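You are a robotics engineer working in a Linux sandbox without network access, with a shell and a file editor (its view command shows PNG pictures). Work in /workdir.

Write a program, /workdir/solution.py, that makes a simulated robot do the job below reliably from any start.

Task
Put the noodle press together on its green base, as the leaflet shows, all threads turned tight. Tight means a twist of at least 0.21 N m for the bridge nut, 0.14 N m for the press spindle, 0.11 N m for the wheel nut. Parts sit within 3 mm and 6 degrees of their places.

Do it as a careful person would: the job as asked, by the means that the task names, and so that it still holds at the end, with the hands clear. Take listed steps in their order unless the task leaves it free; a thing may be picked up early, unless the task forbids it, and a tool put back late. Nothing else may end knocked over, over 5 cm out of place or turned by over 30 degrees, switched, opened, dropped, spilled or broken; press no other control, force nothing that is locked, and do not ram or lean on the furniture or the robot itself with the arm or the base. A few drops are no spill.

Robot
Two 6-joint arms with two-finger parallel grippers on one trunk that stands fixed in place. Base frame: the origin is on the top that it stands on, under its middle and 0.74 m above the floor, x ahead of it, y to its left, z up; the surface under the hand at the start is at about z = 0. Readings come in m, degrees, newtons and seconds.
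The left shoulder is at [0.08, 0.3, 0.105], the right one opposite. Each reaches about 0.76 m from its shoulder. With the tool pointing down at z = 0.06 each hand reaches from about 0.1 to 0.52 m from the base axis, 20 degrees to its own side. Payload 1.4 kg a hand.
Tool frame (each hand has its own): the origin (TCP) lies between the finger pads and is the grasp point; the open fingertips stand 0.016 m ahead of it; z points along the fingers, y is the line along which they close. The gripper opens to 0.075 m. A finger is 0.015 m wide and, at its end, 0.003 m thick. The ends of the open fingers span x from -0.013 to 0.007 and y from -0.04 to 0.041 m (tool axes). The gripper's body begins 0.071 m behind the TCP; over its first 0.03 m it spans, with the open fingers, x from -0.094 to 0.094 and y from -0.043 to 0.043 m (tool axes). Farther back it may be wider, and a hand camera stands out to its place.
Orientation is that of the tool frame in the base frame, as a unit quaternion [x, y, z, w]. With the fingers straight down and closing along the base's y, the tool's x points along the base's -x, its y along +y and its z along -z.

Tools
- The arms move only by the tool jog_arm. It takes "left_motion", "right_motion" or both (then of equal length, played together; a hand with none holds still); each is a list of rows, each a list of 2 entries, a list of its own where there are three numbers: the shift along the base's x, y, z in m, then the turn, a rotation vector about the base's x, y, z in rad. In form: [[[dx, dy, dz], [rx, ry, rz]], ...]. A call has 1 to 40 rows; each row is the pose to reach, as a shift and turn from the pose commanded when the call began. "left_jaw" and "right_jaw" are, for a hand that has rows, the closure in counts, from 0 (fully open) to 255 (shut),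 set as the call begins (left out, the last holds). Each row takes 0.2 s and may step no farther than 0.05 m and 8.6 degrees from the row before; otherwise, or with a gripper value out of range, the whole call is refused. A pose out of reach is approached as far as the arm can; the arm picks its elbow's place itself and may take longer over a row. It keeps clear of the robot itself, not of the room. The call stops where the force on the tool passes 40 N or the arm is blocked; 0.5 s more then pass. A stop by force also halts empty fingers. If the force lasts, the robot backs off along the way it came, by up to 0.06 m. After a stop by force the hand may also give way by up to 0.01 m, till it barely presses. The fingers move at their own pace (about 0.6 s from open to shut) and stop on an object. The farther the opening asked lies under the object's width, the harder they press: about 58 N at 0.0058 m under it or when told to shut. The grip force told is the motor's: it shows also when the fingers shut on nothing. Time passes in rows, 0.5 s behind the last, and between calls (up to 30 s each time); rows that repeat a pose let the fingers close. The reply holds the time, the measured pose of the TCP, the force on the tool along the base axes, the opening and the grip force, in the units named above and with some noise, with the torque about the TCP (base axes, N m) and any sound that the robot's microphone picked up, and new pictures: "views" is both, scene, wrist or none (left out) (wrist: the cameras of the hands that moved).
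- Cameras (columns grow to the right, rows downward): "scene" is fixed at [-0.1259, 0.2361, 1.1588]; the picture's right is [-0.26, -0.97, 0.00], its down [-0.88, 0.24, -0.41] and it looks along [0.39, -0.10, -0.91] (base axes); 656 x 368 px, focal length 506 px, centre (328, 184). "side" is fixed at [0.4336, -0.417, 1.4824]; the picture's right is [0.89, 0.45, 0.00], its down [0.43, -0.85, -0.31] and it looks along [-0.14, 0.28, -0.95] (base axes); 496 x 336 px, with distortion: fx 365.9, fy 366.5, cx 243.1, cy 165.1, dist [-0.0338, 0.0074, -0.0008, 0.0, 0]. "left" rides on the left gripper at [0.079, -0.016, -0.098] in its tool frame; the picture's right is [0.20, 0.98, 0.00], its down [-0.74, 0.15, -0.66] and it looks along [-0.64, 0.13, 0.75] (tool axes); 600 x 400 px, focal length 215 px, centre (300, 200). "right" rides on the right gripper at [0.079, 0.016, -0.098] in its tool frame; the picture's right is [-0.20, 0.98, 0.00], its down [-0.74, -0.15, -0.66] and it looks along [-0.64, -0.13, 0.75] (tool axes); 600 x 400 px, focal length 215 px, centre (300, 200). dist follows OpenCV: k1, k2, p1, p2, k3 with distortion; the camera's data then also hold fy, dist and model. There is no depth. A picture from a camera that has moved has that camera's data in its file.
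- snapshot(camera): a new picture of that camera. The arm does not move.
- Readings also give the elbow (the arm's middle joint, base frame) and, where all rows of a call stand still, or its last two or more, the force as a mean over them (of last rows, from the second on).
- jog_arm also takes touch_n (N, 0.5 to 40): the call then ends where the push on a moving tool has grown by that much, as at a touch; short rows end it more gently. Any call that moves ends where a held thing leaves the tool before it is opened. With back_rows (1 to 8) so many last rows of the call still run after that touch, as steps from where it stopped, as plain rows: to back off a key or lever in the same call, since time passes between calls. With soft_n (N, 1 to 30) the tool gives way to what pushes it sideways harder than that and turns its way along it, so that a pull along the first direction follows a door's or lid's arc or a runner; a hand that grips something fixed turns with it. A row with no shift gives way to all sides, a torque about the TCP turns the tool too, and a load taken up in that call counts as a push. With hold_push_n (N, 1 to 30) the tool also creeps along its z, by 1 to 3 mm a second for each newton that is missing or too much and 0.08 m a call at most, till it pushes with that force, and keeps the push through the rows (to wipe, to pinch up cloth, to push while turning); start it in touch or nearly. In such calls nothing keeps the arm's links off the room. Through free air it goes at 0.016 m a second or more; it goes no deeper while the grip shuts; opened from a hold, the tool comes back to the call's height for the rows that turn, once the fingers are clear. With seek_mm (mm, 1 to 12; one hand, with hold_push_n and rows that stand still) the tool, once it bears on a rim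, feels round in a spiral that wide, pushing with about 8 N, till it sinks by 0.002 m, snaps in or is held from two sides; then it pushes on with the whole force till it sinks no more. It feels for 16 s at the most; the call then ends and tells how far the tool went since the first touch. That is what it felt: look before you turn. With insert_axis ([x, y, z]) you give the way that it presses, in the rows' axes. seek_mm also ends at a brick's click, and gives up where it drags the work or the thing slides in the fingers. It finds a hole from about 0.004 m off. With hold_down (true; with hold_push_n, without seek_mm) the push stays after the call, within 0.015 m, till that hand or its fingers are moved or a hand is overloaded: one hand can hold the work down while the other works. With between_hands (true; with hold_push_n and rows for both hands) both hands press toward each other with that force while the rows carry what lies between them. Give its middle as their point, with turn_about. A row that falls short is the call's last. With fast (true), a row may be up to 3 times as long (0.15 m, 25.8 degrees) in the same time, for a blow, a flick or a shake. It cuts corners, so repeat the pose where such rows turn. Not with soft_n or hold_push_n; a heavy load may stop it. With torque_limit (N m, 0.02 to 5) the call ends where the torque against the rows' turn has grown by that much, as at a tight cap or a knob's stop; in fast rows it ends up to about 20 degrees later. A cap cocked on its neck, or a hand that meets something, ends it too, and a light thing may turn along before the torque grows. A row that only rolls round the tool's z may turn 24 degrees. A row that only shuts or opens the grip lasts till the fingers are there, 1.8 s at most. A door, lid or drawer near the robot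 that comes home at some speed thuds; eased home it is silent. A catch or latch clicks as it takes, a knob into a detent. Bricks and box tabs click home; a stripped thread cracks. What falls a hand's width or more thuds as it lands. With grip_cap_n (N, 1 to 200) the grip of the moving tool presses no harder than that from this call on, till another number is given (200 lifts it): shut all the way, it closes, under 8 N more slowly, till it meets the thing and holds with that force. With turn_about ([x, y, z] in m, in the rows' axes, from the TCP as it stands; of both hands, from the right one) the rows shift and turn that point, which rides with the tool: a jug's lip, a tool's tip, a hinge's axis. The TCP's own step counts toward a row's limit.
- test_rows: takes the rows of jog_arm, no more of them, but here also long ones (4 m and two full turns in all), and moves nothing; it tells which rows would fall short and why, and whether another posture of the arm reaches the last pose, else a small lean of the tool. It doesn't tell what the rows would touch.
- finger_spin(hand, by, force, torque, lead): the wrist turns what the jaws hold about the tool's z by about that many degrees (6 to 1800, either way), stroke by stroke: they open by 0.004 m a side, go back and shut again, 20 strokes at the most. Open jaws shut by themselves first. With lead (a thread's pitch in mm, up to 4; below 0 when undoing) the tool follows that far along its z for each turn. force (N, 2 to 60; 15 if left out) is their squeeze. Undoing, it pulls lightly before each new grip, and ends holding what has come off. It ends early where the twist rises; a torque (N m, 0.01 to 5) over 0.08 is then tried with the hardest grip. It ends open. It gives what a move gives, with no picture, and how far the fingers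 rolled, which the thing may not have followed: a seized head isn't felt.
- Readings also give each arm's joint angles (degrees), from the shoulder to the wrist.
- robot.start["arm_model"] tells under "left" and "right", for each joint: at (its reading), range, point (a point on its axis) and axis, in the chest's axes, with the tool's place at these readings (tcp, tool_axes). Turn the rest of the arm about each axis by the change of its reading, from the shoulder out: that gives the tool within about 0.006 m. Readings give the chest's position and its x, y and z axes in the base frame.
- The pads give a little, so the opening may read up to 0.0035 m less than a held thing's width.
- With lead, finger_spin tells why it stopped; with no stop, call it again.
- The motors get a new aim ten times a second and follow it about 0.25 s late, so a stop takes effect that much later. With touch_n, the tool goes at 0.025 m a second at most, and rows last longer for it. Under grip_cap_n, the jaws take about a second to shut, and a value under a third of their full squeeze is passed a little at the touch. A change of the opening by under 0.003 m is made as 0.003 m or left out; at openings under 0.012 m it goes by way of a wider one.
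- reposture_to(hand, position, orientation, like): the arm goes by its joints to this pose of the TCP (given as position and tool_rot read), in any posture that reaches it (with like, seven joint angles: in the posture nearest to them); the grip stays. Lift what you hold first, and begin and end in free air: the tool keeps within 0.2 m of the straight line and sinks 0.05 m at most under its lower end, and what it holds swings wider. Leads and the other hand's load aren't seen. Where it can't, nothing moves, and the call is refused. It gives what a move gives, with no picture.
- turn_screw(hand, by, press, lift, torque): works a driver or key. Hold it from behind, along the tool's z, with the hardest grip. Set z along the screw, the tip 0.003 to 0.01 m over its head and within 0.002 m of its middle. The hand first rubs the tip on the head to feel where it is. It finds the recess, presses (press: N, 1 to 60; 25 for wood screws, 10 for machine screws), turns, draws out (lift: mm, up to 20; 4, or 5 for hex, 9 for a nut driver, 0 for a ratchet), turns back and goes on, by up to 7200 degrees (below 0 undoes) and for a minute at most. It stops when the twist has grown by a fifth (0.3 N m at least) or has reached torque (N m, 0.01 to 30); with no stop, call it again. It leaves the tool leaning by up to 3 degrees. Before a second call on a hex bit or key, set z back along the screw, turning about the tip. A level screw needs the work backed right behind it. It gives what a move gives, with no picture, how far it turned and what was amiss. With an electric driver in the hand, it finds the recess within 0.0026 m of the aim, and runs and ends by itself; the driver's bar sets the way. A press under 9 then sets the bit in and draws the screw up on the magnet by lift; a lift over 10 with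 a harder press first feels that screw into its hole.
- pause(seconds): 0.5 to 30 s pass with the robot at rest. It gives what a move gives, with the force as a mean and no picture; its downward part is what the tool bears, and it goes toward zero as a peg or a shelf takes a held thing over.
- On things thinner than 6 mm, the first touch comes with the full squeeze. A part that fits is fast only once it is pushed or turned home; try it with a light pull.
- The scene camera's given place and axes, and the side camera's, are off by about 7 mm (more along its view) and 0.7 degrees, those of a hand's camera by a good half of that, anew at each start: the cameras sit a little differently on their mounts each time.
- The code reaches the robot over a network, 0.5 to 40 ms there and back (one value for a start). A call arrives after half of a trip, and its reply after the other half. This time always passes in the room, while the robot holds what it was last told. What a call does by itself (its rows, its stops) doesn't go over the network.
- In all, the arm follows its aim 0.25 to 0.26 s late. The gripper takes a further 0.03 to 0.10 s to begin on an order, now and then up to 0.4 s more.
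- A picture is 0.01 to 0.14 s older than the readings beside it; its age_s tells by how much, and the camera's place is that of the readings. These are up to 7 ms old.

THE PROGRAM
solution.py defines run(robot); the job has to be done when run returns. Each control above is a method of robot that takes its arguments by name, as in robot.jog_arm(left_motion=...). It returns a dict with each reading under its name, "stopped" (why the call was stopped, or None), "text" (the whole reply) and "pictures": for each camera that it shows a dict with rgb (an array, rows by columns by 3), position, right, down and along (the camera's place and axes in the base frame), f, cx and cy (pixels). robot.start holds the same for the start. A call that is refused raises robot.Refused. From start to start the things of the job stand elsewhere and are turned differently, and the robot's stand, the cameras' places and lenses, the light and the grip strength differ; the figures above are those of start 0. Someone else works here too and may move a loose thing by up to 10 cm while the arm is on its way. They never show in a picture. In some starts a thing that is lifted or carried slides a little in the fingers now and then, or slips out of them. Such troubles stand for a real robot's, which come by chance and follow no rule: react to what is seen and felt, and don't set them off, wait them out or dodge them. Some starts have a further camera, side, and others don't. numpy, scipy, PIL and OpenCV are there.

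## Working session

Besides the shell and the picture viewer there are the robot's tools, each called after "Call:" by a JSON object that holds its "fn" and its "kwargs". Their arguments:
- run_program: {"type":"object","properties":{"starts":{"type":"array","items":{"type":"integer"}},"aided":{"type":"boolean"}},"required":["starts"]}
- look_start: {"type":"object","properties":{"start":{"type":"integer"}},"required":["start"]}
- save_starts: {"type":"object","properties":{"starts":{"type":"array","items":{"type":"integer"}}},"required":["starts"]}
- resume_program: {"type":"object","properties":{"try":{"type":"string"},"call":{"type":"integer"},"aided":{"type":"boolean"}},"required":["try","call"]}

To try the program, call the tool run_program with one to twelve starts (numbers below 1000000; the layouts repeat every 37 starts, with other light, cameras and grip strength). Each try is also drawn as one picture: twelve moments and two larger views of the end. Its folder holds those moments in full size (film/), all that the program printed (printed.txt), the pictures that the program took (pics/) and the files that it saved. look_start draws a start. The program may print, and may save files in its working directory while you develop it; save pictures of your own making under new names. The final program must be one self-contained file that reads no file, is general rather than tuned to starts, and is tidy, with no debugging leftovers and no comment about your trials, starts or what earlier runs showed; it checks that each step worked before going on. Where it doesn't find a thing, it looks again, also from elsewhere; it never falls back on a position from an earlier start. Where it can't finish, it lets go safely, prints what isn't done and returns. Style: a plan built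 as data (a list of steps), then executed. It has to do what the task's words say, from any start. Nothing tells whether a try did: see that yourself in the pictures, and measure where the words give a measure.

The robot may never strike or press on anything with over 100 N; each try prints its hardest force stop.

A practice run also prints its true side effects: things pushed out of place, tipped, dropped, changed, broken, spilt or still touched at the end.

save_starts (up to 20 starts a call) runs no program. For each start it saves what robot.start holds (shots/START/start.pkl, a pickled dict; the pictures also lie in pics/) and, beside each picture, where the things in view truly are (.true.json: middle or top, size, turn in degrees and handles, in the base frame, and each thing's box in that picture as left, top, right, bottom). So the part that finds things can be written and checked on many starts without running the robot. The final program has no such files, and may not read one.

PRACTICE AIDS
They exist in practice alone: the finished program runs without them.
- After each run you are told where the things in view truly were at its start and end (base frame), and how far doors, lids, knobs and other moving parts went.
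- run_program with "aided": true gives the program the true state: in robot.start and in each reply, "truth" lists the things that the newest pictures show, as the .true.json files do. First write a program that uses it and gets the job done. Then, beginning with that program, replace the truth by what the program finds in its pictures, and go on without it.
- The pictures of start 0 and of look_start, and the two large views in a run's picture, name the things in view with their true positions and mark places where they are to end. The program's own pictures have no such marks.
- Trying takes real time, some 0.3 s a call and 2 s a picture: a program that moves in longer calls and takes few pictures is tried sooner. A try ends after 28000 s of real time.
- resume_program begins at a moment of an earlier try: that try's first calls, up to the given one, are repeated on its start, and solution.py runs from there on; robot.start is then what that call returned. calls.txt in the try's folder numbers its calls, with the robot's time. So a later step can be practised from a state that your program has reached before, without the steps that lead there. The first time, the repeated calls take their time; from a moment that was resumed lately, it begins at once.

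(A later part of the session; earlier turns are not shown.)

```bash
cd /workdir; cat src/00_head.py src/10_geom.py src/20_shapes.py
```

```text
"""Assembles the noodle press on its green base.

The hand cameras find the parts and, from the same pictures, calibrate the arms.  Each step
of PLAN is then planned (hand, grip, way), carried out and checked by sight and by feel.
"""
import re
from collections import namedtuple
from contextlib import suppress
from dataclasses import dataclass
from functools import lru_cache, partial
from itertools import compress, product

import cv2
import numpy as np
from scipy.linalg import cho_factor, cho_solve
from scipy.ndimage import gaussian_filter1d, maximum_filter1d
from scipy.spatial.transform import Rotation

MM = 0.001
DEG = np.pi / 180
UP = np.array([0.0, 0.0, 1.0])


# ---------------------------------------------------------------- poses (4 x 4, may be stacked)

def turn(axis, angle):
    """Pose that turns about the x, y or z axis (0, 1, 2)."""
    angle = np.asarray(angle, float)
    i, j = (axis + 1) % 3, (axis + 2) % 3
    pose = np.zeros(angle.shape + (4, 4))
    pose[..., axis, axis] = pose[..., 3, 3] = 1
    pose[..., i, i] = pose[..., j, j] = np.cos(angle)
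    pose[..., j, i] = np.sin(angle)
    pose[..., i, j] = -pose[..., j, i]
    return pose


def shift(x=0.0, y=0.0, z=0.0):
    offset = np.stack(np.broadcast_arrays(x, y, z), -1)
    pose = np.zeros(offset.shape[:-1] + (4, 4)) + np.eye(4)
    pose[..., :3, 3] = offset
    return pose


def make_pose(position, rotation):
    pose = shift(*np.moveaxis(np.asarray(position), -1, 0))
    pose[..., :3, :3] = rotation
    return pose


def inverse(pose):
    out = pose.copy()
    out[..., :3, :3] = np.swapaxes(pose[..., :3, :3], -1, -2)
    out[..., :3, 3:] = -out[..., :3, :3] @ pose[..., :3, 3:]
    return out


def carry(pose, points):
    """Points (n x 3) of the pose's frame in its parent's frame."""
    return points @ np.swapaxes(pose[..., :3, :3], -1, -2) + pose[..., None, :3, 3]


def nudged(pose, step):
    """The pose shifted by step[:3] and turned about its origin by step[3:] (parent's axes)."""
    return make_pose(pose[:3, 3] + step[..., :3], Rotation.from_rotvec(step[..., 3:]).as_matrix() @ pose[:3, :3])


def spread_of(millimetres, degrees):
    return np.r_[np.broadcast_to(millimetres, 3) * MM, np.broadcast_to(degrees, 3) * DEG]


def step_between(start, end):
    spin = Rotation.from_matrix(end[..., :3, :3] @ np.swapaxes(start[..., :3, :3], -1, -2))
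    return np.concatenate([end[..., :3, 3] - start[..., :3, 3], spin.as_rotvec()], -1)


def twists(axes, origin):
    """Columns: motion (at the base's origin) of shifts along and turns about three axes."""
    out = np.zeros((6, 6))
    out[:3, :3] = out[3:, 3:] = axes
    out[:3, 3:] = np.cross(origin, axes.T).T
    return out


def length(vectors):
    return np.sqrt((vectors * vectors).sum(-1))


def unit(vectors):
    return vectors / np.maximum(length(vectors), 1e-12)[..., None]


def yaw_of(pose):
    return np.arctan2(pose[..., 1, 0], pose[..., 0, 0])


def wrap(angle, period=2 * np.pi):
    return (angle + period / 2) % period - period / 2


def ramp(value, zero, one):
    return np.clip((value - zero) / (one - zero), 0, 1)


# ---------------------------------------------------------------- arm kinematics

SIDE = {"left": 1.0, "right": -1.0}
OTHER = {"left": "right", "right": "left"}
JOINT_LOW = np.array([-148, -85, 26, -88, -80, -118]) * DEG
JOINT_HIGH = np.array([148, 118, 172, 88, 80, 118]) * DEG
JOINT_STIFFNESS = np.array([80.0, 80, 80, 10, 10, 10])
JOINT_AXES = (2, 1, 1, 1, 2, 0)
SHOULDER, UPPER_ARM, FOREARM, WRIST = 0.02, 0.264, (0.245, 0.06), 0.074
FLANGE = shift(0.1663, 0, -0.044) @ turn(1, np.pi / 2)
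FULL_OPENING = 0.075


def arm_root(hand):
    return np.array([0.06, 0.3 * SIDE[hand], 0.105])


def link_poses(hand, q):
    """Poses of the six links and of the tool."""
    links = [shift(*arm_root(hand)) @ turn(2, q[..., 0])]
    links.append(links[-1] @ shift(SHOULDER) @ turn(1, q[..., 1]))
    links.append(links[-1] @ shift(z=UPPER_ARM) @ turn(1, q[..., 2] - np.pi / 2))
    links.append(links[-1] @ shift(FOREARM[0], 0, FOREARM[1]) @ turn(1, q[..., 3]))
    links.append(links[-1] @ shift(WRIST) @ turn(2, q[..., 4]))
    links.append(links[-1] @ turn(0, q[..., 5]))
    return links + [links[-1] @ FLANGE]


def tool_pose(hand, q):
    return link_poses(hand, q)[-1]


def joint_twists(links):
    axes = np.array([link[:3, axis] for link, axis in zip(links, JOINT_AXES)])
    points = np.array([link[:3, 3] for link in links[:6]])
    return np.c_[np.cross(points, axes), axes].T


def solve_joints(hand, tool):
    """Joint angles for tool poses; a pose that is too far gives a stretched elbow, past its limit."""
    wrist = tool @ inverse(FLANGE)
    at = wrist[..., :3, 3] - arm_root(hand)
    swing = np.arctan2(at[..., 1], at[..., 0])
    local = turn(2, -swing) @ wrist
    pitch = np.arctan2(-local[..., 2, 0], local[..., 0, 0])
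    out = np.hypot(at[..., 0], at[..., 1]) - SHOULDER - WRIST * np.cos(pitch)
    high = at[..., 2] + WRIST * np.sin(pitch)
    fore = np.hypot(*FOREARM)
    bend = np.arccos(np.clip((out**2 + high**2 - UPPER_ARM**2 - fore**2) / (2 * UPPER_ARM * fore), -1, 1))
    shoulder = np.arctan2(out, high) - np.arctan2(fore * np.sin(bend), UPPER_ARM + fore * np.cos(bend))
    elbow = bend + np.arctan2(FOREARM[1], FOREARM[0])
    return np.stack([swing, shoulder, elbow, pitch + np.pi / 2 - shoulder - elbow,
                     np.arcsin(np.clip(local[..., 1, 0], -1, 1)),
                     np.arctan2(-local[..., 1, 2], local[..., 1, 1])], -1)


def joint_leeway(q):
    return np.minimum(q - JOINT_LOW, JOINT_HIGH - q).min(-1)


def read_joints(hand, reply):
    """Joint angles from a reply, sharpened by its finer reading of the tool's position."""
    told, side = reply[hand + "_joint angles"], SIDE[hand]
    q = np.array([-side * told[0], told[1], told[3], told[4], side * (told[5] - 90), -side * told[6]]) * DEG
    links = link_poses(hand, q)
    pose = make_pose(reply[hand + "_position"], Rotation.from_quat(reply[hand + "_tool_rot"]).as_matrix())
    weight = 1 / np.repeat([0.12 * MM, 0.05 * DEG], 3)
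    slope = weight[:, None] * np.linalg.solve(twists(np.eye(3), pose[:3, 3]), joint_twists(links))
    return q + np.linalg.solve(slope.T @ slope + np.eye(6) / (0.035 * DEG) ** 2,
                               slope.T @ (weight * step_between(links[-1], pose)))


# ---------------------------------------------------------------- the things

Piece = namedtuple("Piece", "colour x half radius low high bevel bore")


def tube(colour, radius, low, high, bevel=0.8, bore=0.0, x=0.0):
    """A round piece about the z axis; sizes in mm."""
    return Piece(colour, x * MM, None, radius * MM, low * MM, high * MM, bevel * MM, bore * MM)


def slab(colour, half_x, half_y, low, high, bevel=0.8, x=0.0):
    return Piece(colour, x * MM, (half_x * MM, half_y * MM), 0.0, low * MM, high * MM, bevel * MM, 0.0)


def holes(height):
    """The mouths of the two holes for the rods."""
    return [tube("hole", 4.85, height, height + 0.1, 0, x=x) for x in (ROD_X, -ROD_X)]


ROD_X = 82.3
SHAPES = {
    "base": [slab("green", 109.6, 69.5, 4, 17.6, 2.5), tube("green", 56, 16, 22, bore=53),
             tube("steel", 3.95, 18, 211.5, 2, x=ROD_X), tube("steel", 3.95, 18, 211.5, 2, x=-ROD_X)],
    "drip pan": [tube("rim", 51.9, 0, 16, bore=49.5)],
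    "noodle sieve": [tube("rim", 47.5, 0, 25.5, bore=44.9)],
    "short pillar": [tube("dark", 11.62, 0, 54.8, 0.5)],
    "tall pillar": [tube("dark", 11.62, 0, 99.6, 0.5)],
    "barrel yoke": [slab("green", 96.95, 14.95, 0, 9.4, 0.2), tube("green", 34.7, 0, 10, 0.5, bore=21),
                    tube("green", 32.6, 8, 15.8, 1.4, bore=28), *holes(9.45)],
    "noodle die": [tube("brass", 27.4, 0, 13.7, 1.3)],
    "dough barrel": [tube("brass", 23.9, 0, 15, 1.2), tube("brass", 25.25, 12, 58, 0.2), tube("brass", 27.2, 54, 60, 0.3)],
    "wooden plunger": [tube("wood", 20.25, 0, 78.5, 1.4)],
    "thrust pad": [tube("brass", 9.6, 0, 17.6, 1.5)],
    "press bridge": [slab("green", 96.95, 14.95, 0, 13.4, 0.2), tube("brass", 13.1, 12.8, 23.5, 0.5), *holes(13.45)],
    "bridge nut": [tube("brass", 14, 0, 19.9, 1.9)],
    "press spindle": [tube("steel", 4.8, 0, 32), tube("steel", 12.9, 29.5, 49, 1.3), tube("steel", 6.8, 47, 57.5),
                      tube("steel", 2.9, 56, 71)],
    "hand wheel": [tube("red", 45.5, 0, 11.6, 4.3, bore=36)],
    "wheel nut": [tube("dark", 11.8, 0, 15.8, 2.3)],
    "wooden block": [tube("wood", 27.7, 0, 36, 0.5)],
    "leaflet": [slab("", 152, 215, -5, 3, x=150), slab("", 60, 215, -160, 0, x=80)],
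    "wall": [slab("", 50, 900, 0, 900, x=520)],
    "foot plate": [slab("", 37, 101, 0, 18)],
    "mast foot": [tube("", 57, 0, 90)],
}


def colour_of(kind):
    """The main colour of a kind; things without one are only obstacles."""
    return SHAPES[kind][0].colour


# Outline of the left gripper as its camera sees it (tool frame, mm; the right one is its mirror
# image).  The key tells which way a line slides as the jaws open.
GRIPPER_OUTLINE = {
    1: [[(-27.9, 20.6, -70.2), (7.4, 22.4, -69.55), (8.2, 21.5, -50.6), (8.3, 6.2, -15.1), (7.8, 1.6, 13.0)],
        [(6.9, -0.4, 13.5), (-5.9, -1.2, 9.7), (-50.0, 1.2, -42.2)],
        [(8.1, -24.0, -65.1), (7.7, -34.0, -65.2)], [(4.0, -35.5, -65.8), (-8.0, -35.5, -65.8)]],
    -1: [[(7.8, -1.6, 13.0), (8.3, -6.2, -15.1), (8.3, -23.3, -56.1), (8.3, -23.3, -63.7), (-24.0, -23.1, -63.8)],
         [(-50.0, -1.2, -42.2), (-5.9, 1.2, 9.7), (6.9, 0.4, 13.5)]],
    0: [[(0.6, -3.0, -71.55), (0.8, -26.0, -71.6)]],
}
# Convex blocks of the gripper that hide things from its camera: (slide, corners).
FINGER = np.array([(8.3, 23.3, -70), (8.3, 23.3, -53), (8, 1.6, 13.5), (7, 0, 13.5), (-6, -1, 10), (-70, 0, -66),
                   (8.3, 0, -70), (-70, 23, -70)])
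GRIPPER_BLOCKS = [(1, FINGER), (-1, FINGER * [1, -1, 1]),
                  (1, np.array([(x, y, z) for x in (-25, 8.3) for y in (-35.5, 23) for z in (-72, -65)])),
                  (0, np.array([(x, y, z) for x in (-80, 0.8) for y in (-42, 42) for z in (-105, -71.5)]))]


def on_gripper(hand, points, slide, opening):
    """Points of the tables above in the tool's frame."""
    return (np.asarray(points) * MM + [0, slide * opening / 2, 0]) * [1, SIDE[hand], 1]


def gripper_contour(hand, opening):
    """Points on the gripper's outline and the outline's direction there."""
    points, tangents = [], []
    for slide, lines in GRIPPER_OUTLINE.items():
        for line in lines:
            corners = on_gripper(hand, line, slide, opening)
            for a, b in zip(corners, corners[1:]):
                for share in np.linspace(0.15, 0.85, int(np.clip(length(b - a) / 0.003, 4, 12))):
                    points.append(a + share * (b - a))
                    tangents.append(unit(b - a) * SIDE[hand])
    return np.array(points), np.array(tangents)


def upright_edges(piece, eye):
    """Where a piece's sides turn away from the eye: a point inside the bevel, and the normal."""
    if piece.half:
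        for corner in np.array([(1, 1, 0), (1, -1, 0), (-1, 1, 0), (-1, -1, 0)]):
            core = corner * (np.r_[piece.half, 0] - piece.bevel)
            if np.prod(((eye - core) * corner)[:2]) < 0:
                yield core, unit(corner * np.abs(eye - core)[[1, 0, 2]])
    elif length(eye) > 1.1 * piece.radius:
        for sign in (1, -1):
            normal = turn(2, sign * np.arccos(piece.radius / length(eye)))[:3, :3] @ unit(eye)
            yield normal * (piece.radius - piece.bevel), normal


def piece_contour(piece, eye, spacing):
    """Points on a piece's outline as seen from the eye, and the surface normals there."""
    bevel, centre = piece.bevel, np.array([piece.x, 0, 0])
    if piece.half:
        rim, outward = [], []
        for axis in (0, 1):
            along = piece.half[1 - axis] - 2 * bevel
            for sign in (1, -1):
                side = np.zeros((int(np.clip(2 * along / spacing, 3, 30)), 3))
                outward.append(side + sign * np.eye(3)[axis])
                side[:, axis] = sign * (piece.half[axis] - bevel)
                side[:, 1 - axis] = np.linspace(-along, along, len(side) + 2)[1:-1]
                rim.append(side)
        rim, outward = np.vstack(rim), np.vstack(outward)
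    else:
        angles = np.linspace(0, 2 * np.pi, int(np.clip(2 * np.pi * piece.radius / spacing, 12, 64)), endpoint=False)
        outward = np.c_[np.cos(angles), np.sin(angles), 0 * angles]
        rim = centre + outward * (piece.radius - bevel)
        if piece.colour in ("rim", "hole"):
            return centre + outward * (piece.radius + (piece.bore or piece.radius)) / 2 + piece.high * UP, outward
    points, normals = [], []
    for height, face in ((piece.high - bevel, UP), (piece.low + bevel, -UP)):
        core = rim + height * UP
        sideways, upward = ((eye - core) * outward).sum(1), (eye - core) @ face
        on = sideways * upward < 0
        points.append(core[on])
        normals.append(unit(np.abs(upward[on, None]) * outward[on] + np.abs(sideways[on, None]) * face))
    count = int(np.clip((piece.high - piece.low) * length(unit(eye - centre)[:2]) / spacing, 1, 30))
    heights = np.linspace(piece.low + bevel, piece.high - bevel, 2 * count + 1)[1::2]
    for core, normal in upright_edges(piece, (eye - centre) * [1, 1, 0]):
        points.append(centre + core + heights[:, None] * UP)
        normals.append(np.tile(normal, (count, 1)))
    normals = np.vstack(normals)
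    return np.vstack(points) + bevel * normals, normals


def piece_entry(piece, eye, points):
    """Where rays from the eye (0) through the points (1) enter the piece; inf where they miss."""
    rays = points - eye
    rays = np.where(np.abs(rays) < 1e-9, 1e-9, rays)
    bounds = [(2, piece.low, piece.high)]
    if piece.half:
        bounds += [(0, piece.x - piece.half[0], piece.x + piece.half[0]), (1, -piece.half[1], piece.half[1])]
        enter, leave = np.zeros(len(rays)), np.full(len(rays), np.inf)
    else:
        start = eye[:2] - [piece.x, 0]
        a, b = (rays[:, :2] ** 2).sum(1), rays[:, :2] @ start
        root = np.sqrt(np.maximum(b * b - a * (start @ start - piece.radius**2), 0))
        enter, leave = np.maximum((-b - root) / a, 0), (-b + root) / a
    for axis, low, high in bounds:
        first, second = (low - eye[axis]) / rays[:, axis], (high - eye[axis]) / rays[:, axis]
        enter = np.maximum(enter, np.minimum(first, second))
        leave = np.minimum(leave, np.maximum(first, second))
    return np.where(enter < leave, enter, np.inf)


def piece_distance(piece, points):
    """Signed distance of points from a piece."""
    if piece.half:
        gaps = [np.abs(points[..., 0] - piece.x) - piece.half[0], np.abs(points[..., 1]) - piece.half[1]]
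    else:
        out = np.hypot(points[..., 0] - piece.x, points[..., 1])
        gaps = [np.maximum(out - piece.radius, piece.bore - out) if piece.bore else out - piece.radius]
    gaps = np.stack(gaps + [np.maximum(points[..., 2] - piece.high, piece.low - points[..., 2])])
    return np.sqrt((np.maximum(gaps, 0) ** 2).sum(0)) + np.minimum(gaps.max(0), 0)


def height_of(kind):
    return max(piece.high for piece in SHAPES[kind])


@lru_cache(None)
def bounding_ball(kind):
    top = height_of(kind)
    wide = max(abs(piece.x) + (np.hypot(*piece.half) if piece.half else piece.radius) for piece in SHAPES[kind])
    return UP * top / 2, np.hypot(wide, top / 2)


def middle_of(kind, pose):
    return carry(pose, bounding_ball(kind)[0][None])[..., 0, :]


def ball_row(start, end, radius, count):
    return np.c_[np.linspace(start, end, count), np.linspace(*np.broadcast_to(radius, 2), count)] * MM


# The robot as balls (x, y, z, radius), by link.
LINK_BALLS = {
    1: ball_row((0, 0, 40), (0, 0, 264), (42, 52), 6),
    2: np.vstack([ball_row((20, 0, 50), (245, 0, 60), (42, 40), 7)]),
    3: np.vstack([ball_row((35, 0, 35), (74, 0, 70), 38, 3), ball_row((74, 0, 35), (74, 0, 0), 36, 2)]),
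}
PALM_BALLS = np.vstack([ball_row((-44, 0, -135), (-44, 0, -108), 36, 2)]
                       + [ball_row((x, -30, -84), (x, 30, -84), 15, 4) for x in (-80, -57, -33, -10)])
CAMERA_BALLS = np.vstack([ball_row((-10, -6, -125), (70, -16, -108), 8, 8), [[0.084, -0.017, -0.104, 0.017]]])
FINGER_BALLS = np.vstack([ball_row((4, 2, 11), (4, 3, -16), (4, 4.5), 5), ball_row((-5, 2, 9), (-21, 3, -14), (4, 5), 5),
                          ball_row((1, 6, -27), (-3, 11, -60), (7, 13), 4),
                          ball_row((-28, 6, -26), (-56, 11, -62), (7, 12), 4),
                          ball_row((-9, 3, -13), (-28, 11, -60), (5, 13), 4)])
HAND_HULL = np.array([(-40, 0, -100, 75), (-15, 0, -35, 65), (70, 0, -105, 45)]) * MM
MAST_BALLS = np.vstack([ball_row((0, 0, 15), (0, 0, 70), (55, 45), 2), ball_row((0, 0, 120), (-40, 0, 600), (45, 110), 7)])


def hand_balls(hand, opening):
    """The gripper and its camera as balls in the tool's frame; the fingers come last."""
    finger = FINGER_BALLS + [0, opening / 2, 0, 0]
    return np.vstack([PALM_BALLS, CAMERA_BALLS * [1, SIDE[hand], 1, 1], finger, finger * [1, -1, 1, 1]])


def place_balls(pose, balls):
    centres = carry(pose, balls[:, :3])
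    return np.concatenate([centres, np.broadcast_to(balls[:, 3:], centres.shape[:-1] + (1,))], -1)


def arm_balls(links):
    return np.concatenate([place_balls(links[i], balls) for i, balls in LINK_BALLS.items()], -2)


def foot_balls(hand):
    x, y, _ = arm_root(hand) / MM
    return ball_row((x, y, 20), (x + 15, y, 105), 52, 3)
```

```bash
cd /workdir; cat src/30_vision.py
```

```text
# ---------------------------------------------------------------- pictures

def camera_mount(hand):
    side = SIDE[hand]
    axes = np.array([[0.203 * side, 0.9792, 0.0005], [-0.738, 0.153 * side, -0.657], [-0.6434, 0.133 * side, 0.754]])
    return make_pose([0.0787, -0.0162 * side, -0.0977], Rotation.from_matrix(axes.T).as_matrix())


def sample(image, pixels, mode=cv2.INTER_LINEAR):
    """Values of an image at an array (n x m x 2) of picture coordinates."""
    pixels = (pixels - 0.5).astype(np.float32)
    return cv2.remap(image, pixels[..., 0], pixels[..., 1], mode, borderMode=cv2.BORDER_REPLICATE)


UNPAINTED = {"steel", "rim", "hole"}


def likeness(colour, rgb):
    """How much (0 to 1) colours look like a material; the table is about (1, 1, 1)."""
    red, green, blue = rgb[..., 0], rgb[..., 1], rgb[..., 2]
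    warmth, verdure = (red - blue) / (red + 0.1), (green - red) / (green + 0.1)
    if colour == "green":
        return ramp(verdure, 0.14, 0.26) * ramp((green - blue) / (green + 0.1), 0.0, 0.08)
    if colour == "dark":
        return ramp(np.maximum(red, green), 0.62, 0.42) * ramp(warmth, 0.35, 0.2) * ramp(verdure, 0.24, 0.14)
    hue = (green - blue) / np.maximum(red - blue, 0.02)
    if colour == "red":
        return ramp(warmth, 0.25, 0.42) * ramp(hue, 0.3, 0.18)
    if colour == "wood":
        return ramp(warmth, 0.2, 0.34) * ramp(hue, 0.2, 0.32) * ramp(hue, 0.68, 0.56)
    return ramp(warmth, 0.25, 0.45) * ramp(hue, 0.46, 0.6)


class View:
    """One picture, with what the arms read when it was taken."""

    def __init__(self, camera, picture, stances):
        self.camera, self.stances = camera, stances
        self.raw = np.asarray(picture["rgb"])
        self.focal = np.array([picture["f"], picture.get("fy", picture["f"])])
        self.centre = np.array([picture["cx"], picture["cy"]])
        self.bulge = picture["dist"][:2] if "dist" in picture else (0.0, 0.0)
        self.size = np.array(self.raw.shape[1::-1])
        self.rgb = self.open = None

    def develop(self, white):
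        self.rgb = self.raw.astype(np.float32) / np.float32(white)

    def project(self, points):
        """Picture coordinates of points in the camera's frame."""
        flat = np.clip(points[..., :2] / np.maximum(points[..., 2:], 0.005), -20, 20)
        square = np.minimum((flat * flat).sum(-1, keepdims=True), 1.5)
        return flat * (1 + square * (self.bulge[0] + square * self.bulge[1])) * self.focal + self.centre

    def rays(self, pixels):
        flat = (pixels - self.centre) / self.focal
        square = (flat * flat).sum(-1, keepdims=True)
        flat = flat / (1 + square * (self.bulge[0] + square * self.bulge[1]))
        return unit(np.concatenate([flat, np.ones_like(square)], -1))

    def mask_gripper(self, mount):
        """Notes which pixels show the room, not the camera's own gripper."""
        hidden = np.zeros(self.raw.shape[:2], np.uint8)
        if mount is not None:
            for slide, corners in GRIPPER_BLOCKS:
                points = on_gripper(self.camera, corners, slide, self.stances[self.camera].opening)
                pixels = self.project(carry(inverse(mount), points))
                cv2.fillConvexPoly(hidden, cv2.convexHull(pixels.astype(np.int32)), 1)
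        hidden[[0, -1]] = hidden[:, [0, -1]] = 1
        self.open = cv2.distanceTransform(1 - hidden, cv2.DIST_L2, 3)

    def is_open(self, pixels, margin=3.0):
        column, row = np.moveaxis(np.clip(pixels, 0, self.size - 1).astype(int), -1, 0)
        return self.open[row, column] > margin

    def edge_scores(self, pixels, normals, colours, reach, scale=0.0):
        """Along each normal: the offsets, how well an outline fits at each, and the contrast."""
        offsets = np.arange(-reach - 3, reach + 3.1, 0.5)
        line = pixels[:, None] + normals[:, None] * offsets[:, None]
        aside = normals[:, None, ::-1] * [0.8, -0.8]
        rgb = (sample(self.rgb, line - aside) + sample(self.rgb, line) + sample(self.rgb, line + aside)) / 3
        contrast = 2 * length(gaussian_filter1d(rgb, 1.2, axis=1, order=1))[:, 6:-6]
        score = contrast / (contrast + 0.1)
        for colour in set(colours) - {"steel"}:
            rows = colours == colour
            if colour in ("gripper", "hole"):
                grey = rgb[rows].mean(-1)
                score[rows] *= grey[:, 9:-3] > grey[:, 3:-9]
            elif colour == "rim":
                half = int(np.clip(2.5 + 2.5 * MM * scale, 3, 6))
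                grey = gaussian_filter1d(rgb[rows].mean(-1), half / 4, axis=1)
                rises = [grey - np.roll(grey, by, 1) for by in (half, -half)]
                ridge = np.maximum(0.2 * sum(rises) + 0.6 * np.minimum(*rises), 0)
                contrast[rows] = (ridge + 0.2 * np.abs(rises[0] - rises[1]))[:, 6:-6]
                score[rows] = contrast[rows] / (contrast[rows] + 0.05)
            else:
                like = likeness(colour, rgb[rows])
                score[rows] *= (0.55 + 0.45 * np.maximum(like[:, 3:-9], like[:, 1:-11])) * (1 - 0.8 * like[:, 11:-1])
        return offsets[6:-6], score, contrast


# ---------------------------------------------------------------- what is believed, and how surely

class Belief:
    """A joint Gaussian over named blocks of unknowns."""

    def __init__(self):
        self.index, self.mean, self.cov = {}, np.zeros(0), np.zeros((0, 0))

    def __getitem__(self, key):
        return self.mean[self.index[key]]

    def put(self, key, spread, slope=None):
        """(Re)starts a block at zero: slope times the present errors, plus noise of its own."""
        noise = np.diag(np.square(spread)) if np.ndim(spread) == 1 else spread
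        count = len(self.mean)
        slope = np.zeros((len(noise), count)) if slope is None else slope
        shared = slope @ self.cov
        self.cov = np.block([[self.cov, shared.T], [shared, shared @ slope.T + noise]])
        self.mean = np.r_[self.mean, np.zeros(len(noise))]
        self.index[key] = np.arange(count, len(self.mean))
        self.drop()

    def observe(self, slope, miss, spread):
        """Takes in that some quantities, which now exceed their measured values by miss, move by this slope."""
        shared = slope @ self.cov
        gain = np.linalg.solve(shared @ slope.T + np.diag(np.square(spread * np.ones(len(miss)))), shared).T
        self.mean, self.cov = self.mean - gain @ miss, self.cov - gain @ shared

    def copy(self):
        twin = Belief()
        twin.index, twin.mean, twin.cov = dict(self.index), self.mean.copy(), self.cov.copy()
        return twin

    def drop(self, *keys):
        for key in keys:
            self.index.pop(key, None)
        kept = np.sort(np.concatenate(list(self.index.values())))
        self.mean, self.cov = self.mean[kept], self.cov[np.ix_(kept, kept)]
        self.index = {key: np.searchsorted(kept, rows) for key, rows in self.index.items()}


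@dataclass(eq=False)
class Stance:
    """One resting posture of an arm."""
    hand: str
    q: np.ndarray
    opening: float


@dataclass(eq=False)
class Thing:
    """A thing whose pose is its anchor, in the base frame or its holder's, plus a believed error."""
    kind: str
    anchor: np.ndarray
    holder: str = None
    fitted: bool = False
    lost: bool = False


Outline = namedtuple("Outline", "points pixels normals colours")
Match = namedtuple("Match", "view thing points normals targets weights")

# An arm's errors: joint offsets, skew of the tool, skew of the whole arm, sag per metre of lever.
ARM_SPREAD = np.r_[np.array([0.4, 0.7, 0.3, 3.2, 1.9, 3.4]) * DEG, spread_of(0.6, 0.15), spread_of(3, 0.7),
                   np.array([0.7, 0.7, 2, 2]) * DEG]
MOUNT_SPREAD = np.r_[2.7 * MM, 2.7 * MM, 4.7 * MM, np.full(3, 0.25 * DEG)]
STANCE_SPREAD = np.full(6, 0.08 * DEG)


def levers(links):
    """The levers on which the gripper's weight acts at the four middle joints."""
    body = carry(links[-1], np.array([[-0.03, 0, -0.1]]))[..., 0, :]
    return np.stack([np.cross(body - links[i][..., :3, 3], links[i][..., :3, JOINT_AXES[i]])[..., 2]
                     for i in range(1, 5)], -1)


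def working_pose(hand):
    return shift(0.4, 0.3 * SIDE[hand], 0.1) @ turn(1, np.pi)


def arm_doubt(hand):
    """Covariance of an arm's errors; they nearly cancel in the tool's position at its working pose."""
    pose = working_pose(hand)
    mix = np.eye(len(ARM_SPREAD))
    moves = np.linalg.solve(twists(np.eye(3), pose[:3, 3]), joint_twists(link_poses(hand, solve_joints(hand, pose))))
    mix[12:15, :6] = -moves[:3]
    return mix * ARM_SPREAD**2 @ mix.T


def arm_skews(hand, error):
    pivot = shift(*working_pose(hand)[:3, 3])
    return nudged(pivot, error[..., 12:18]) @ inverse(pivot), nudged(np.eye(4), error[..., 6:12])


def joint_errors(hand, q, error):
    return error[..., :6] + (error[..., 18:] * levers(link_poses(hand, q))) @ np.eye(6)[1:5]


def true_links(hand, q, error):
    """True poses of the links and the tool, given the joints' readings and the arm's errors."""
    whole, tool = arm_skews(hand, error)
    links = [whole @ link for link in link_poses(hand, q + joint_errors(hand, q, error))]
    return links[:6] + [links[6] @ tool]


def true_joints(hand, pose, error):
    """The joints' readings at which the tool truly has the pose."""
    whole, tool = arm_skews(hand, error)
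    q = solve_joints(hand, inverse(whole) @ pose @ inverse(tool))
    return q - joint_errors(hand, q - error[:6], error)


class World:
    """The things, the arms' errors and the cameras' mounts, all estimated together from outlines."""

    def __init__(self):
        self.belief, self.things, self.stances = Belief(), [], {}
        self.mounts = {hand: camera_mount(hand) for hand in SIDE}
        self.white, self.kept = {}, []
        for hand in SIDE:
            self.belief.put(("arm", hand), arm_doubt(hand))
            self.belief.put(("mount", hand), MOUNT_SPREAD)
            self.add("foot plate", shift(*arm_root(hand)[:2]), spread_of(1, 1))
        self.add("mast foot", np.eye(4), spread_of(1, 1))

    def note(self, reply):
        """Takes in the arms' readings.  Earlier stances are forgotten unless a kept view needs them."""
        for hand in SIDE:
            new, old = Stance(hand, read_joints(hand, reply), reply[hand + "_gripper_width"]), self.stances.get(hand)
            slope, kept = np.zeros((6, len(self.belief.mean))), 0.0
            if old:
                kept = 0.98 * np.exp(-length(new.q - old.q) / 0.5)
                slope[:, self.belief.index[old]] = kept * np.eye(6)
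            error = slope @ self.belief.mean
            self.belief.put(new, STANCE_SPREAD * np.sqrt(1 - kept**2), slope)
            self.belief.mean[self.belief.index[new]] = error
            self.stances = {**self.stances, hand: new}
        needed = {stance for owner in [self, *self.kept] for stance in owner.stances.values()}
        self.belief.drop(*[key for key in self.belief.index if isinstance(key, Stance) and key not in needed])

    def add(self, kind, pose, spread):
        thing = Thing(kind, pose)
        self.things.append(thing)
        self.belief.put(thing, spread)
        return thing

    def put(self, thing, pose, spread, on=None):
        """Starts afresh with the thing's pose; it shares the errors of a thing that it rests on."""
        thing.anchor = pose
        self.belief.put(thing, spread, on and np.linalg.solve(twists(np.eye(3), pose[:3, 3]), self.thing_at(on)[1]))

    def lose(self, thing):
        """From now on the thing's pose only tells over which spot of the table it was last."""
        self.hand_over(thing, None, spread_of(1, 1))
        thing.anchor[2, 3] = 0
        thing.lost, thing.fitted = True, False

    @property
    def present(self):
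        return [thing for thing in self.things if not thing.lost]

    def the(self, kind):
        return next(thing for thing in self.things if thing.kind == kind)

    def hand_over(self, thing, holder, spread):
        """From now on the thing rides with this hand, or stands still."""
        (pose, slope), (frame, frame_slope) = self.thing_at(thing), self.frame_at(self.stances.get(holder))
        thing.anchor, thing.holder = inverse(frame) @ pose, holder
        self.belief.put(thing, spread, np.linalg.solve(twists(frame[:3, :3], pose[:3, 3]), slope - frame_slope))

    def pinch(self, thing, points):
        """Takes in that these points of a held thing lie midway between the pads."""
        pose, slope = self.local(thing), np.zeros((len(points), len(self.belief.mean)))
        placed, across = carry(pose, points), np.tile([0.0, 1, 0], (len(points), 1))
        slope[:, self.belief.index[thing]] = np.c_[across, np.cross(placed - pose[:3, 3], across)]
        self.belief.observe(slope, placed[:, 1], 0.3 * MM)

    def loosen(self, thing, spread, pivot=None):
        """Allows for a small unseen motion of the thing, about its origin or a pivot (in its parent's frame)."""
        mix = twists(np.eye(3), np.zeros(3) if pivot is None else pivot - self.local(thing)[:3, 3])
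        self.belief.cov[np.ix_(self.belief.index[thing], self.belief.index[thing])] += mix * spread**2 @ mix.T

    # Each of the next methods gives a pose and how it moves with the unknowns (6 x n).

    def arm_at(self, hand, q):
        """Where the tool truly is when the joints read q."""
        error, columns = self.belief["arm", hand], self.belief.index["arm", hand]
        links = true_links(hand, q, error)
        pose, axes = links[-1], joint_twists(links)
        slope = np.zeros((6, len(self.belief.mean)))
        slope[:, columns] = np.c_[axes, twists(pose[:3, :3], pose[:3, 3]),
                                  twists(np.eye(3), working_pose(hand)[:3, 3] + error[12:15]), axes[:, 1:5] * levers(links)]
        return pose, slope

    def tool_at(self, stance):
        pose, slope = self.arm_at(stance.hand, stance.q + self.belief[stance])
        slope[:, self.belief.index[stance]] = slope[:, self.belief.index["arm", stance.hand][:6]]
        return pose, slope

    def camera_at(self, view):
        pose, slope = self.frame_at(view.stances.get(view.camera))
        pose = pose @ self.mount(view.camera)
        slope[:, self.belief.index["mount", view.camera]] = twists(pose[:3, :3], pose[:3, 3])
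        return pose, slope

    def thing_at(self, thing, stances=None):
        frame, slope = self.frame_at((stances or self.stances).get(thing.holder))
        pose = frame @ self.local(thing)
        slope[:, self.belief.index[thing]] = twists(frame[:3, :3], pose[:3, 3])
        return pose, slope

    def frame_at(self, stance):
        return self.tool_at(stance) if stance else (np.eye(4), np.zeros((6, len(self.belief.mean))))

    def mount(self, camera):
        return self.mounts[camera] @ nudged(np.eye(4), self.belief["mount", camera])

    def local(self, thing):
        return nudged(thing.anchor, self.belief[thing])

    def pose(self, thing):
        return self.thing_at(thing)[0] if thing.holder else self.local(thing)

    def tool(self, hand):
        return self.tool_at(self.stances[hand])[0]

    def view(self, camera, picture):
        """Prepares a picture: its colours are scaled so that the table is white."""
        if camera not in self.mounts:
            axes = np.array([picture["right"], picture["down"], picture["along"]]).T
            self.mounts[camera] = make_pose(picture["position"], Rotation.from_matrix(axes).as_matrix())
            self.belief.put(("mount", camera), 1.8 * MOUNT_SPREAD)
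        view = View(camera, picture, self.stances)
        view.mask_gripper(self.mount(camera) if camera in SIDE else None)
        pose = self.camera_at(view)[0]
        pixels = np.mgrid[4:view.size[0]:8, 4:view.size[1]:8].reshape(2, -1).T
        rays = view.rays(pixels) @ pose[:3, :3].T
        spots = pose[:3, 3] - rays * pose[2, 3] / np.minimum(rays[:, 2:], -1e-3)
        rgb = cv2.blur(view.raw, (3, 3))[pixels[:, 1], pixels[:, 0]].astype(float)
        plain = (rgb.min(1) > 0.72 * rgb.max(1)) & (rgb[:, 1] < 1.12 * rgb[:, 0]) & (rgb.max(1) < 248) & (rgb.min(1) > 60)
        table = rgb[plain & view.is_open(pixels, 12) & (length(spots[:, :2] - [0.33, 0]) < 0.6)]
        if len(table) > 100 or camera not in self.white:
            self.white[camera] = np.median(table if len(table) else rgb, 0)
        view.develop(self.white[camera])
        return view

    def outlines(self, view, things):
        """For each thing the part of its outline that the view should show."""
        camera = self.camera_at(view)[0]
        eye, seen = camera[:3, 3], inverse(camera)
        poses = {thing: self.thing_at(thing, view.stances)[0] for thing in dict.fromkeys([*self.present, *things])}
        eyes = {thing: carry(inverse(pose), eye[None])[0] for thing, pose in poses.items()}
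        ways = np.array([middle_of(thing.kind, pose) - eye for thing, pose in poses.items()])
        spans = np.array([bounding_ball(thing.kind)[1] for thing in poses]) / length(ways)
        spans = np.where(spans < 1, np.arcsin(np.minimum(spans, 1)), np.pi)
        crossing = dict(zip(poses, np.arccos(np.clip(unit(ways) @ unit(ways).T, -1, 1)) < spans + spans[:, None]))
        robot, outlines = self.robot_balls(view), {}
        for thing in [thing for thing in things if colour_of(thing.kind)]:
            pieces = SHAPES[thing.kind]
            pixel = max(length(eyes[thing] - 2 * bounding_ball(thing.kind)[0]), 0.05) / view.focal[0]
            contours = [piece_contour(piece, eyes[thing], 3 * pixel) for piece in pieces]
            points, facing = (np.vstack(values) for values in zip(*contours))
            colours = np.repeat([piece.colour for piece in pieces], [len(contour[0]) for contour in contours])
            placed = carry(poses[thing], points)
            beside = placed + facing @ poses[thing][:3, :3].T * 1.5 * length(placed - eye)[:, None] / view.focal[0]
            pixels = view.project(carry(seen, placed))
            shown = (carry(seen, placed)[:, 2] > 0.02) & view.is_open(pixels) & ~balls_hide(robot, eye, placed)
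            for other in compress(poses, crossing[thing] & shown.any()):
                local = carry(inverse(poses[other]), beside)
                for piece in SHAPES[other.kind]:
                    alike = (colours == piece.colour) & (piece.colour not in UNPAINTED)
                    if other is not thing or piece.colour != "rim":
                        shown &= piece_entry(piece, eyes[other], local) >= np.where(alike, np.inf, 1)
            if shown.sum() >= 5:
                along = view.project(carry(seen, placed + 1e-4 * unit(np.cross(beside - placed, placed - eye)))) - pixels
                normals = unit(along)[:, ::-1] * [-1, 1]
                outlines[thing] = Outline(*(values[shown] for values in (points, pixels, normals, colours)))
        return outlines

    def robot_balls(self, view):
        balls = [MAST_BALLS[:3]]
        for hand, stance in view.stances.items():
            balls += [foot_balls(hand), arm_balls(link_poses(hand, stance.q))]
            if hand != view.camera:
                balls.append(place_balls(self.tool_at(stance)[0], hand_balls(hand, stance.opening)))
        return np.vstack(balls)

    def pixel_slopes(self, view, camera, points, normals):
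        """How far points (base frame) move along picture normals for a motion against the camera."""
        seen = carry(inverse(camera), points)
        depth, scaled = np.maximum(seen[:, 2:], 0.005), normals * view.focal
        pull = np.c_[scaled / depth, -(scaled * seen[:, :2]).sum(1, keepdims=True) / depth**2] @ camera[:3, :3].T
        return view.project(seen), np.c_[pull, np.cross(points, pull)]

    def match(self, view, thing, outline):
        """Finds the outline in the picture: first as a whole, then point by point."""
        points, pixels, normals, colours = outline
        (camera, camera_slope), (pose, slope) = self.camera_at(view), self.thing_at(thing, view.stances)
        placed, relative = carry(pose, points), (slope - camera_slope) @ self.belief.cov @ (slope - camera_slope).T
        moves = self.pixel_slopes(view, camera, np.tile(placed.mean(0), (2, 1)), np.eye(2))[1]
        doubt = moves @ relative @ moves.T + np.eye(2) * 0.7**2
        reach = int(np.clip(3 * np.sqrt(np.linalg.eigvalsh(doubt)[1]), 2, 30))
        apart = self.pixel_slopes(view, camera, placed, normals)[1] - normals @ moves
        scale = view.focal[0] / carry(inverse(camera), placed)[:, 2]
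        slack = np.hypot(0.9, np.where(colours == "rim", 1.2, 0.3) * MM * scale)
        width = np.minimum(np.hypot(1.5 * slack, 1.5 * np.sqrt((apart @ relative * apart).sum(1).clip(0))), 6)
        offsets, score, contrast = view.edge_scores(pixels, normals, colours, reach + int(2 * width.max()), np.median(scale))
        shifts = np.mgrid[-reach:reach + 1, -reach:reach + 1].reshape(2, -1).T
        shifts = shifts[length(shifts) <= reach]
        columns = np.rint(2 * (shifts @ normals.T - offsets[0])).astype(int)
        total = maximum_filter1d(score, 1 + 2 * int(np.median(width) - 1), 1)[np.arange(len(score)), columns].mean(1)
        best = shifts[np.argmax(total - 0.012 * (shifts @ np.linalg.inv(doubt) * shifts).sum(1))]
        found, weights = nearest_edges(offsets, score, contrast, normals @ best, width[:, None])
        return Match(view, thing, points, normals / slack[:, None], ((pixels * normals).sum(1) + found) / slack, weights)

    def misfit(self, match, camera=None):
        """A match's distances (px) from the believed outline, and their slopes."""
        camera, camera_slope = camera or self.camera_at(match.view)
        pose, slope = (self.thing_at(match.thing, match.view.stances) if match.thing
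                       else self.tool_at(match.view.stances[match.view.camera]))
        pixels, pull = self.pixel_slopes(match.view, camera, carry(pose, match.points), match.normals)
        return (pixels * match.normals).sum(1) - match.targets, pull, slope - camera_slope

    def adjust(self, prior, matches, softness):
        """Sets the belief to the prior (mean, information) improved by the matches."""
        for width in (3 * softness, 1.5 * softness, softness):
            information, push = prior[1].copy(), prior[1] @ (self.belief.mean - prior[0])
            cameras = {view: self.camera_at(view) for view in {match.view for match in matches}}
            for match in matches:
                miss, pull, slope = self.misfit(match, cameras[match.view])
                weights = match.weights / (1 + (miss / width) ** 2) ** 2 / 0.35**2
                # A whole outline may be seen a little shifted or swollen.
                terms = np.c_[pull, miss, match.normals, np.ones(len(miss))]
                sums = terms.T @ (terms * weights[:, None])
                sums = sums[:7, :7] - sums[:7, 7:] @ np.linalg.solve(sums[7:, 7:] + np.eye(3) / 0.15**2, sums[7:, :7])
                used = np.flatnonzero(np.abs(slope).sum(0))
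                information[np.ix_(used, used)] += slope[:, used].T @ sums[:6, :6] @ slope[:, used]
                push += slope.T @ sums[:6, 6]
            factor = cho_factor(information)
            self.belief.mean = self.belief.mean - cho_solve(factor, push)
        self.belief.cov = cho_solve(factor, np.eye(len(push)))

    def prior(self):
        return self.belief.mean.copy(), cho_solve(cho_factor(self.belief.cov), np.eye(len(self.belief.mean)))

    def support(self, match):
        """How well (0 to 1) an outline was found where it is now believed to be."""
        return float(((np.abs(self.misfit(match)[0]) < 1.0) * np.sqrt(match.weights)).mean())

    def supports(self, matches):
        """For each thing that showed well enough to tell, its support over all views."""
        sums = {}
        for match in matches:
            sums[match.thing] = sums.get(match.thing, 0) + min(len(match.points), 40) * np.array([self.support(match), 1])
        return {thing: found / count for thing, (found, count) in sums.items() if count >= 12}

    def fit(self, views, things=None, prior=None, rounds=3):
        """Improves the belief by the outlines in the views; returns the matches."""
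        prior = prior or self.prior()
        for left in range(rounds)[::-1]:
            matches = [self.match(view, thing, outline)
                       for view in views for thing, outline in self.outlines(view, things or self.present).items()]
            good = [match for match in matches if (np.sqrt(match.weights).mean() if left else self.support(match)) > 0.35]
            self.adjust(prior, good, 1.0 + 1.0 * left)
        return matches

    def try_poses(self, views, thing, poses, spread, to_beat):
        """Puts the thing at the pose (in its parent's frame) that fits the views best, if one beats that support.

        Of poses that fit about equally well it takes the first.
        """
        before, best = self.belief, (to_beat, self.belief, thing.anchor)
        for pose in poses:
            self.belief = before.copy()
            self.put(thing, pose, spread)
            support = self.supports(self.fit(views, [thing])).get(thing, 0)
            if support > best[0]:
                best = support + 0.03, self.belief, pose
        _, self.belief, thing.anchor = best
        return self.belief is not before

    def fit_mount(self, views):
        """Finds how a hand's camera sits on its gripper from the gripper's outline."""
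        hand, prior = views[0].camera, self.prior()
        points, tangents = gripper_contour(hand, views[0].stances[hand].opening)

        def outline():
            seen = inverse(self.mount(hand))
            pixels = views[0].project(carry(seen, points))
            return pixels, unit(views[0].project(carry(seen, points + 1e-4 * tangents)) - pixels)[:, ::-1] * [-1, 1]

        trials = np.mgrid[-10:10.1:1, -10:10.1:1, -16:16.1:1.6].reshape(3, -1).T * MM
        pixels = views[0].project(carry(inverse(self.mounts[hand]), points) - trials[:, None])
        shade = cv2.GaussianBlur(np.mean([np.log(view.rgb.mean(2) + 0.1) for view in views], 0), (0, 0), 2)
        rise = (sample(np.dstack(np.gradient(shade)[::-1]), pixels) * outline()[1]).sum(2)
        self.belief.mean[self.belief.index["mount", hand][:3]] = trials[np.clip(rise, -0.02, 0.06).mean(1).argmax()]
        for reach in (4, 3, 2):
            pixels, normals = outline()
            scores = [view.edge_scores(pixels, normals, np.full(len(points), "gripper"), reach) for view in views]
            offsets, score, contrast = (np.mean(values, 0) for values in zip(*scores))
            found, weights = nearest_edges(offsets, score, contrast, np.zeros(len(points)), reach)
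            self.adjust(prior, [Match(views[0], None, points, normals, (pixels * normals).sum(1) + found, weights)], reach / 3)
        for view in views:
            view.mask_gripper(self.mount(hand))


def balls_hide(balls, eye, points):
    centres = balls[:, :3] - eye
    along = unit(points - eye) @ centres.T
    return ((along > 0) & (along < length(points - eye)[:, None])
            & (length(centres) ** 2 - along**2 < balls[:, 3] ** 2)).any(1)


def nearest_edges(offsets, score, contrast, expected, width):
    """For each row the best edge near the expected offset, and its weight (0: none)."""
    peak = np.zeros(score.shape, bool)
    peak[:, 1:-1] = (contrast[:, 1:-1] > contrast[:, :-2]) & (contrast[:, 1:-1] >= contrast[:, 2:])
    merit = score * peak * np.exp(-0.5 * ((offsets - expected[:, None]) / width) ** 2)
    rows, best = np.arange(len(score)), np.clip(merit.argmax(1), 1, len(offsets) - 2)
    before, at, after = (contrast[rows, best + i] for i in (-1, 0, 1))
    fine = np.clip(0.25 * (before - after) / np.minimum(before - 2 * at + after, -1e-9), -0.5, 0.5)
    return offsets[best] + fine, np.where(merit[rows, best] > 0.15, ramp(score[rows, best], 0.25, 0.7), 0)
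```

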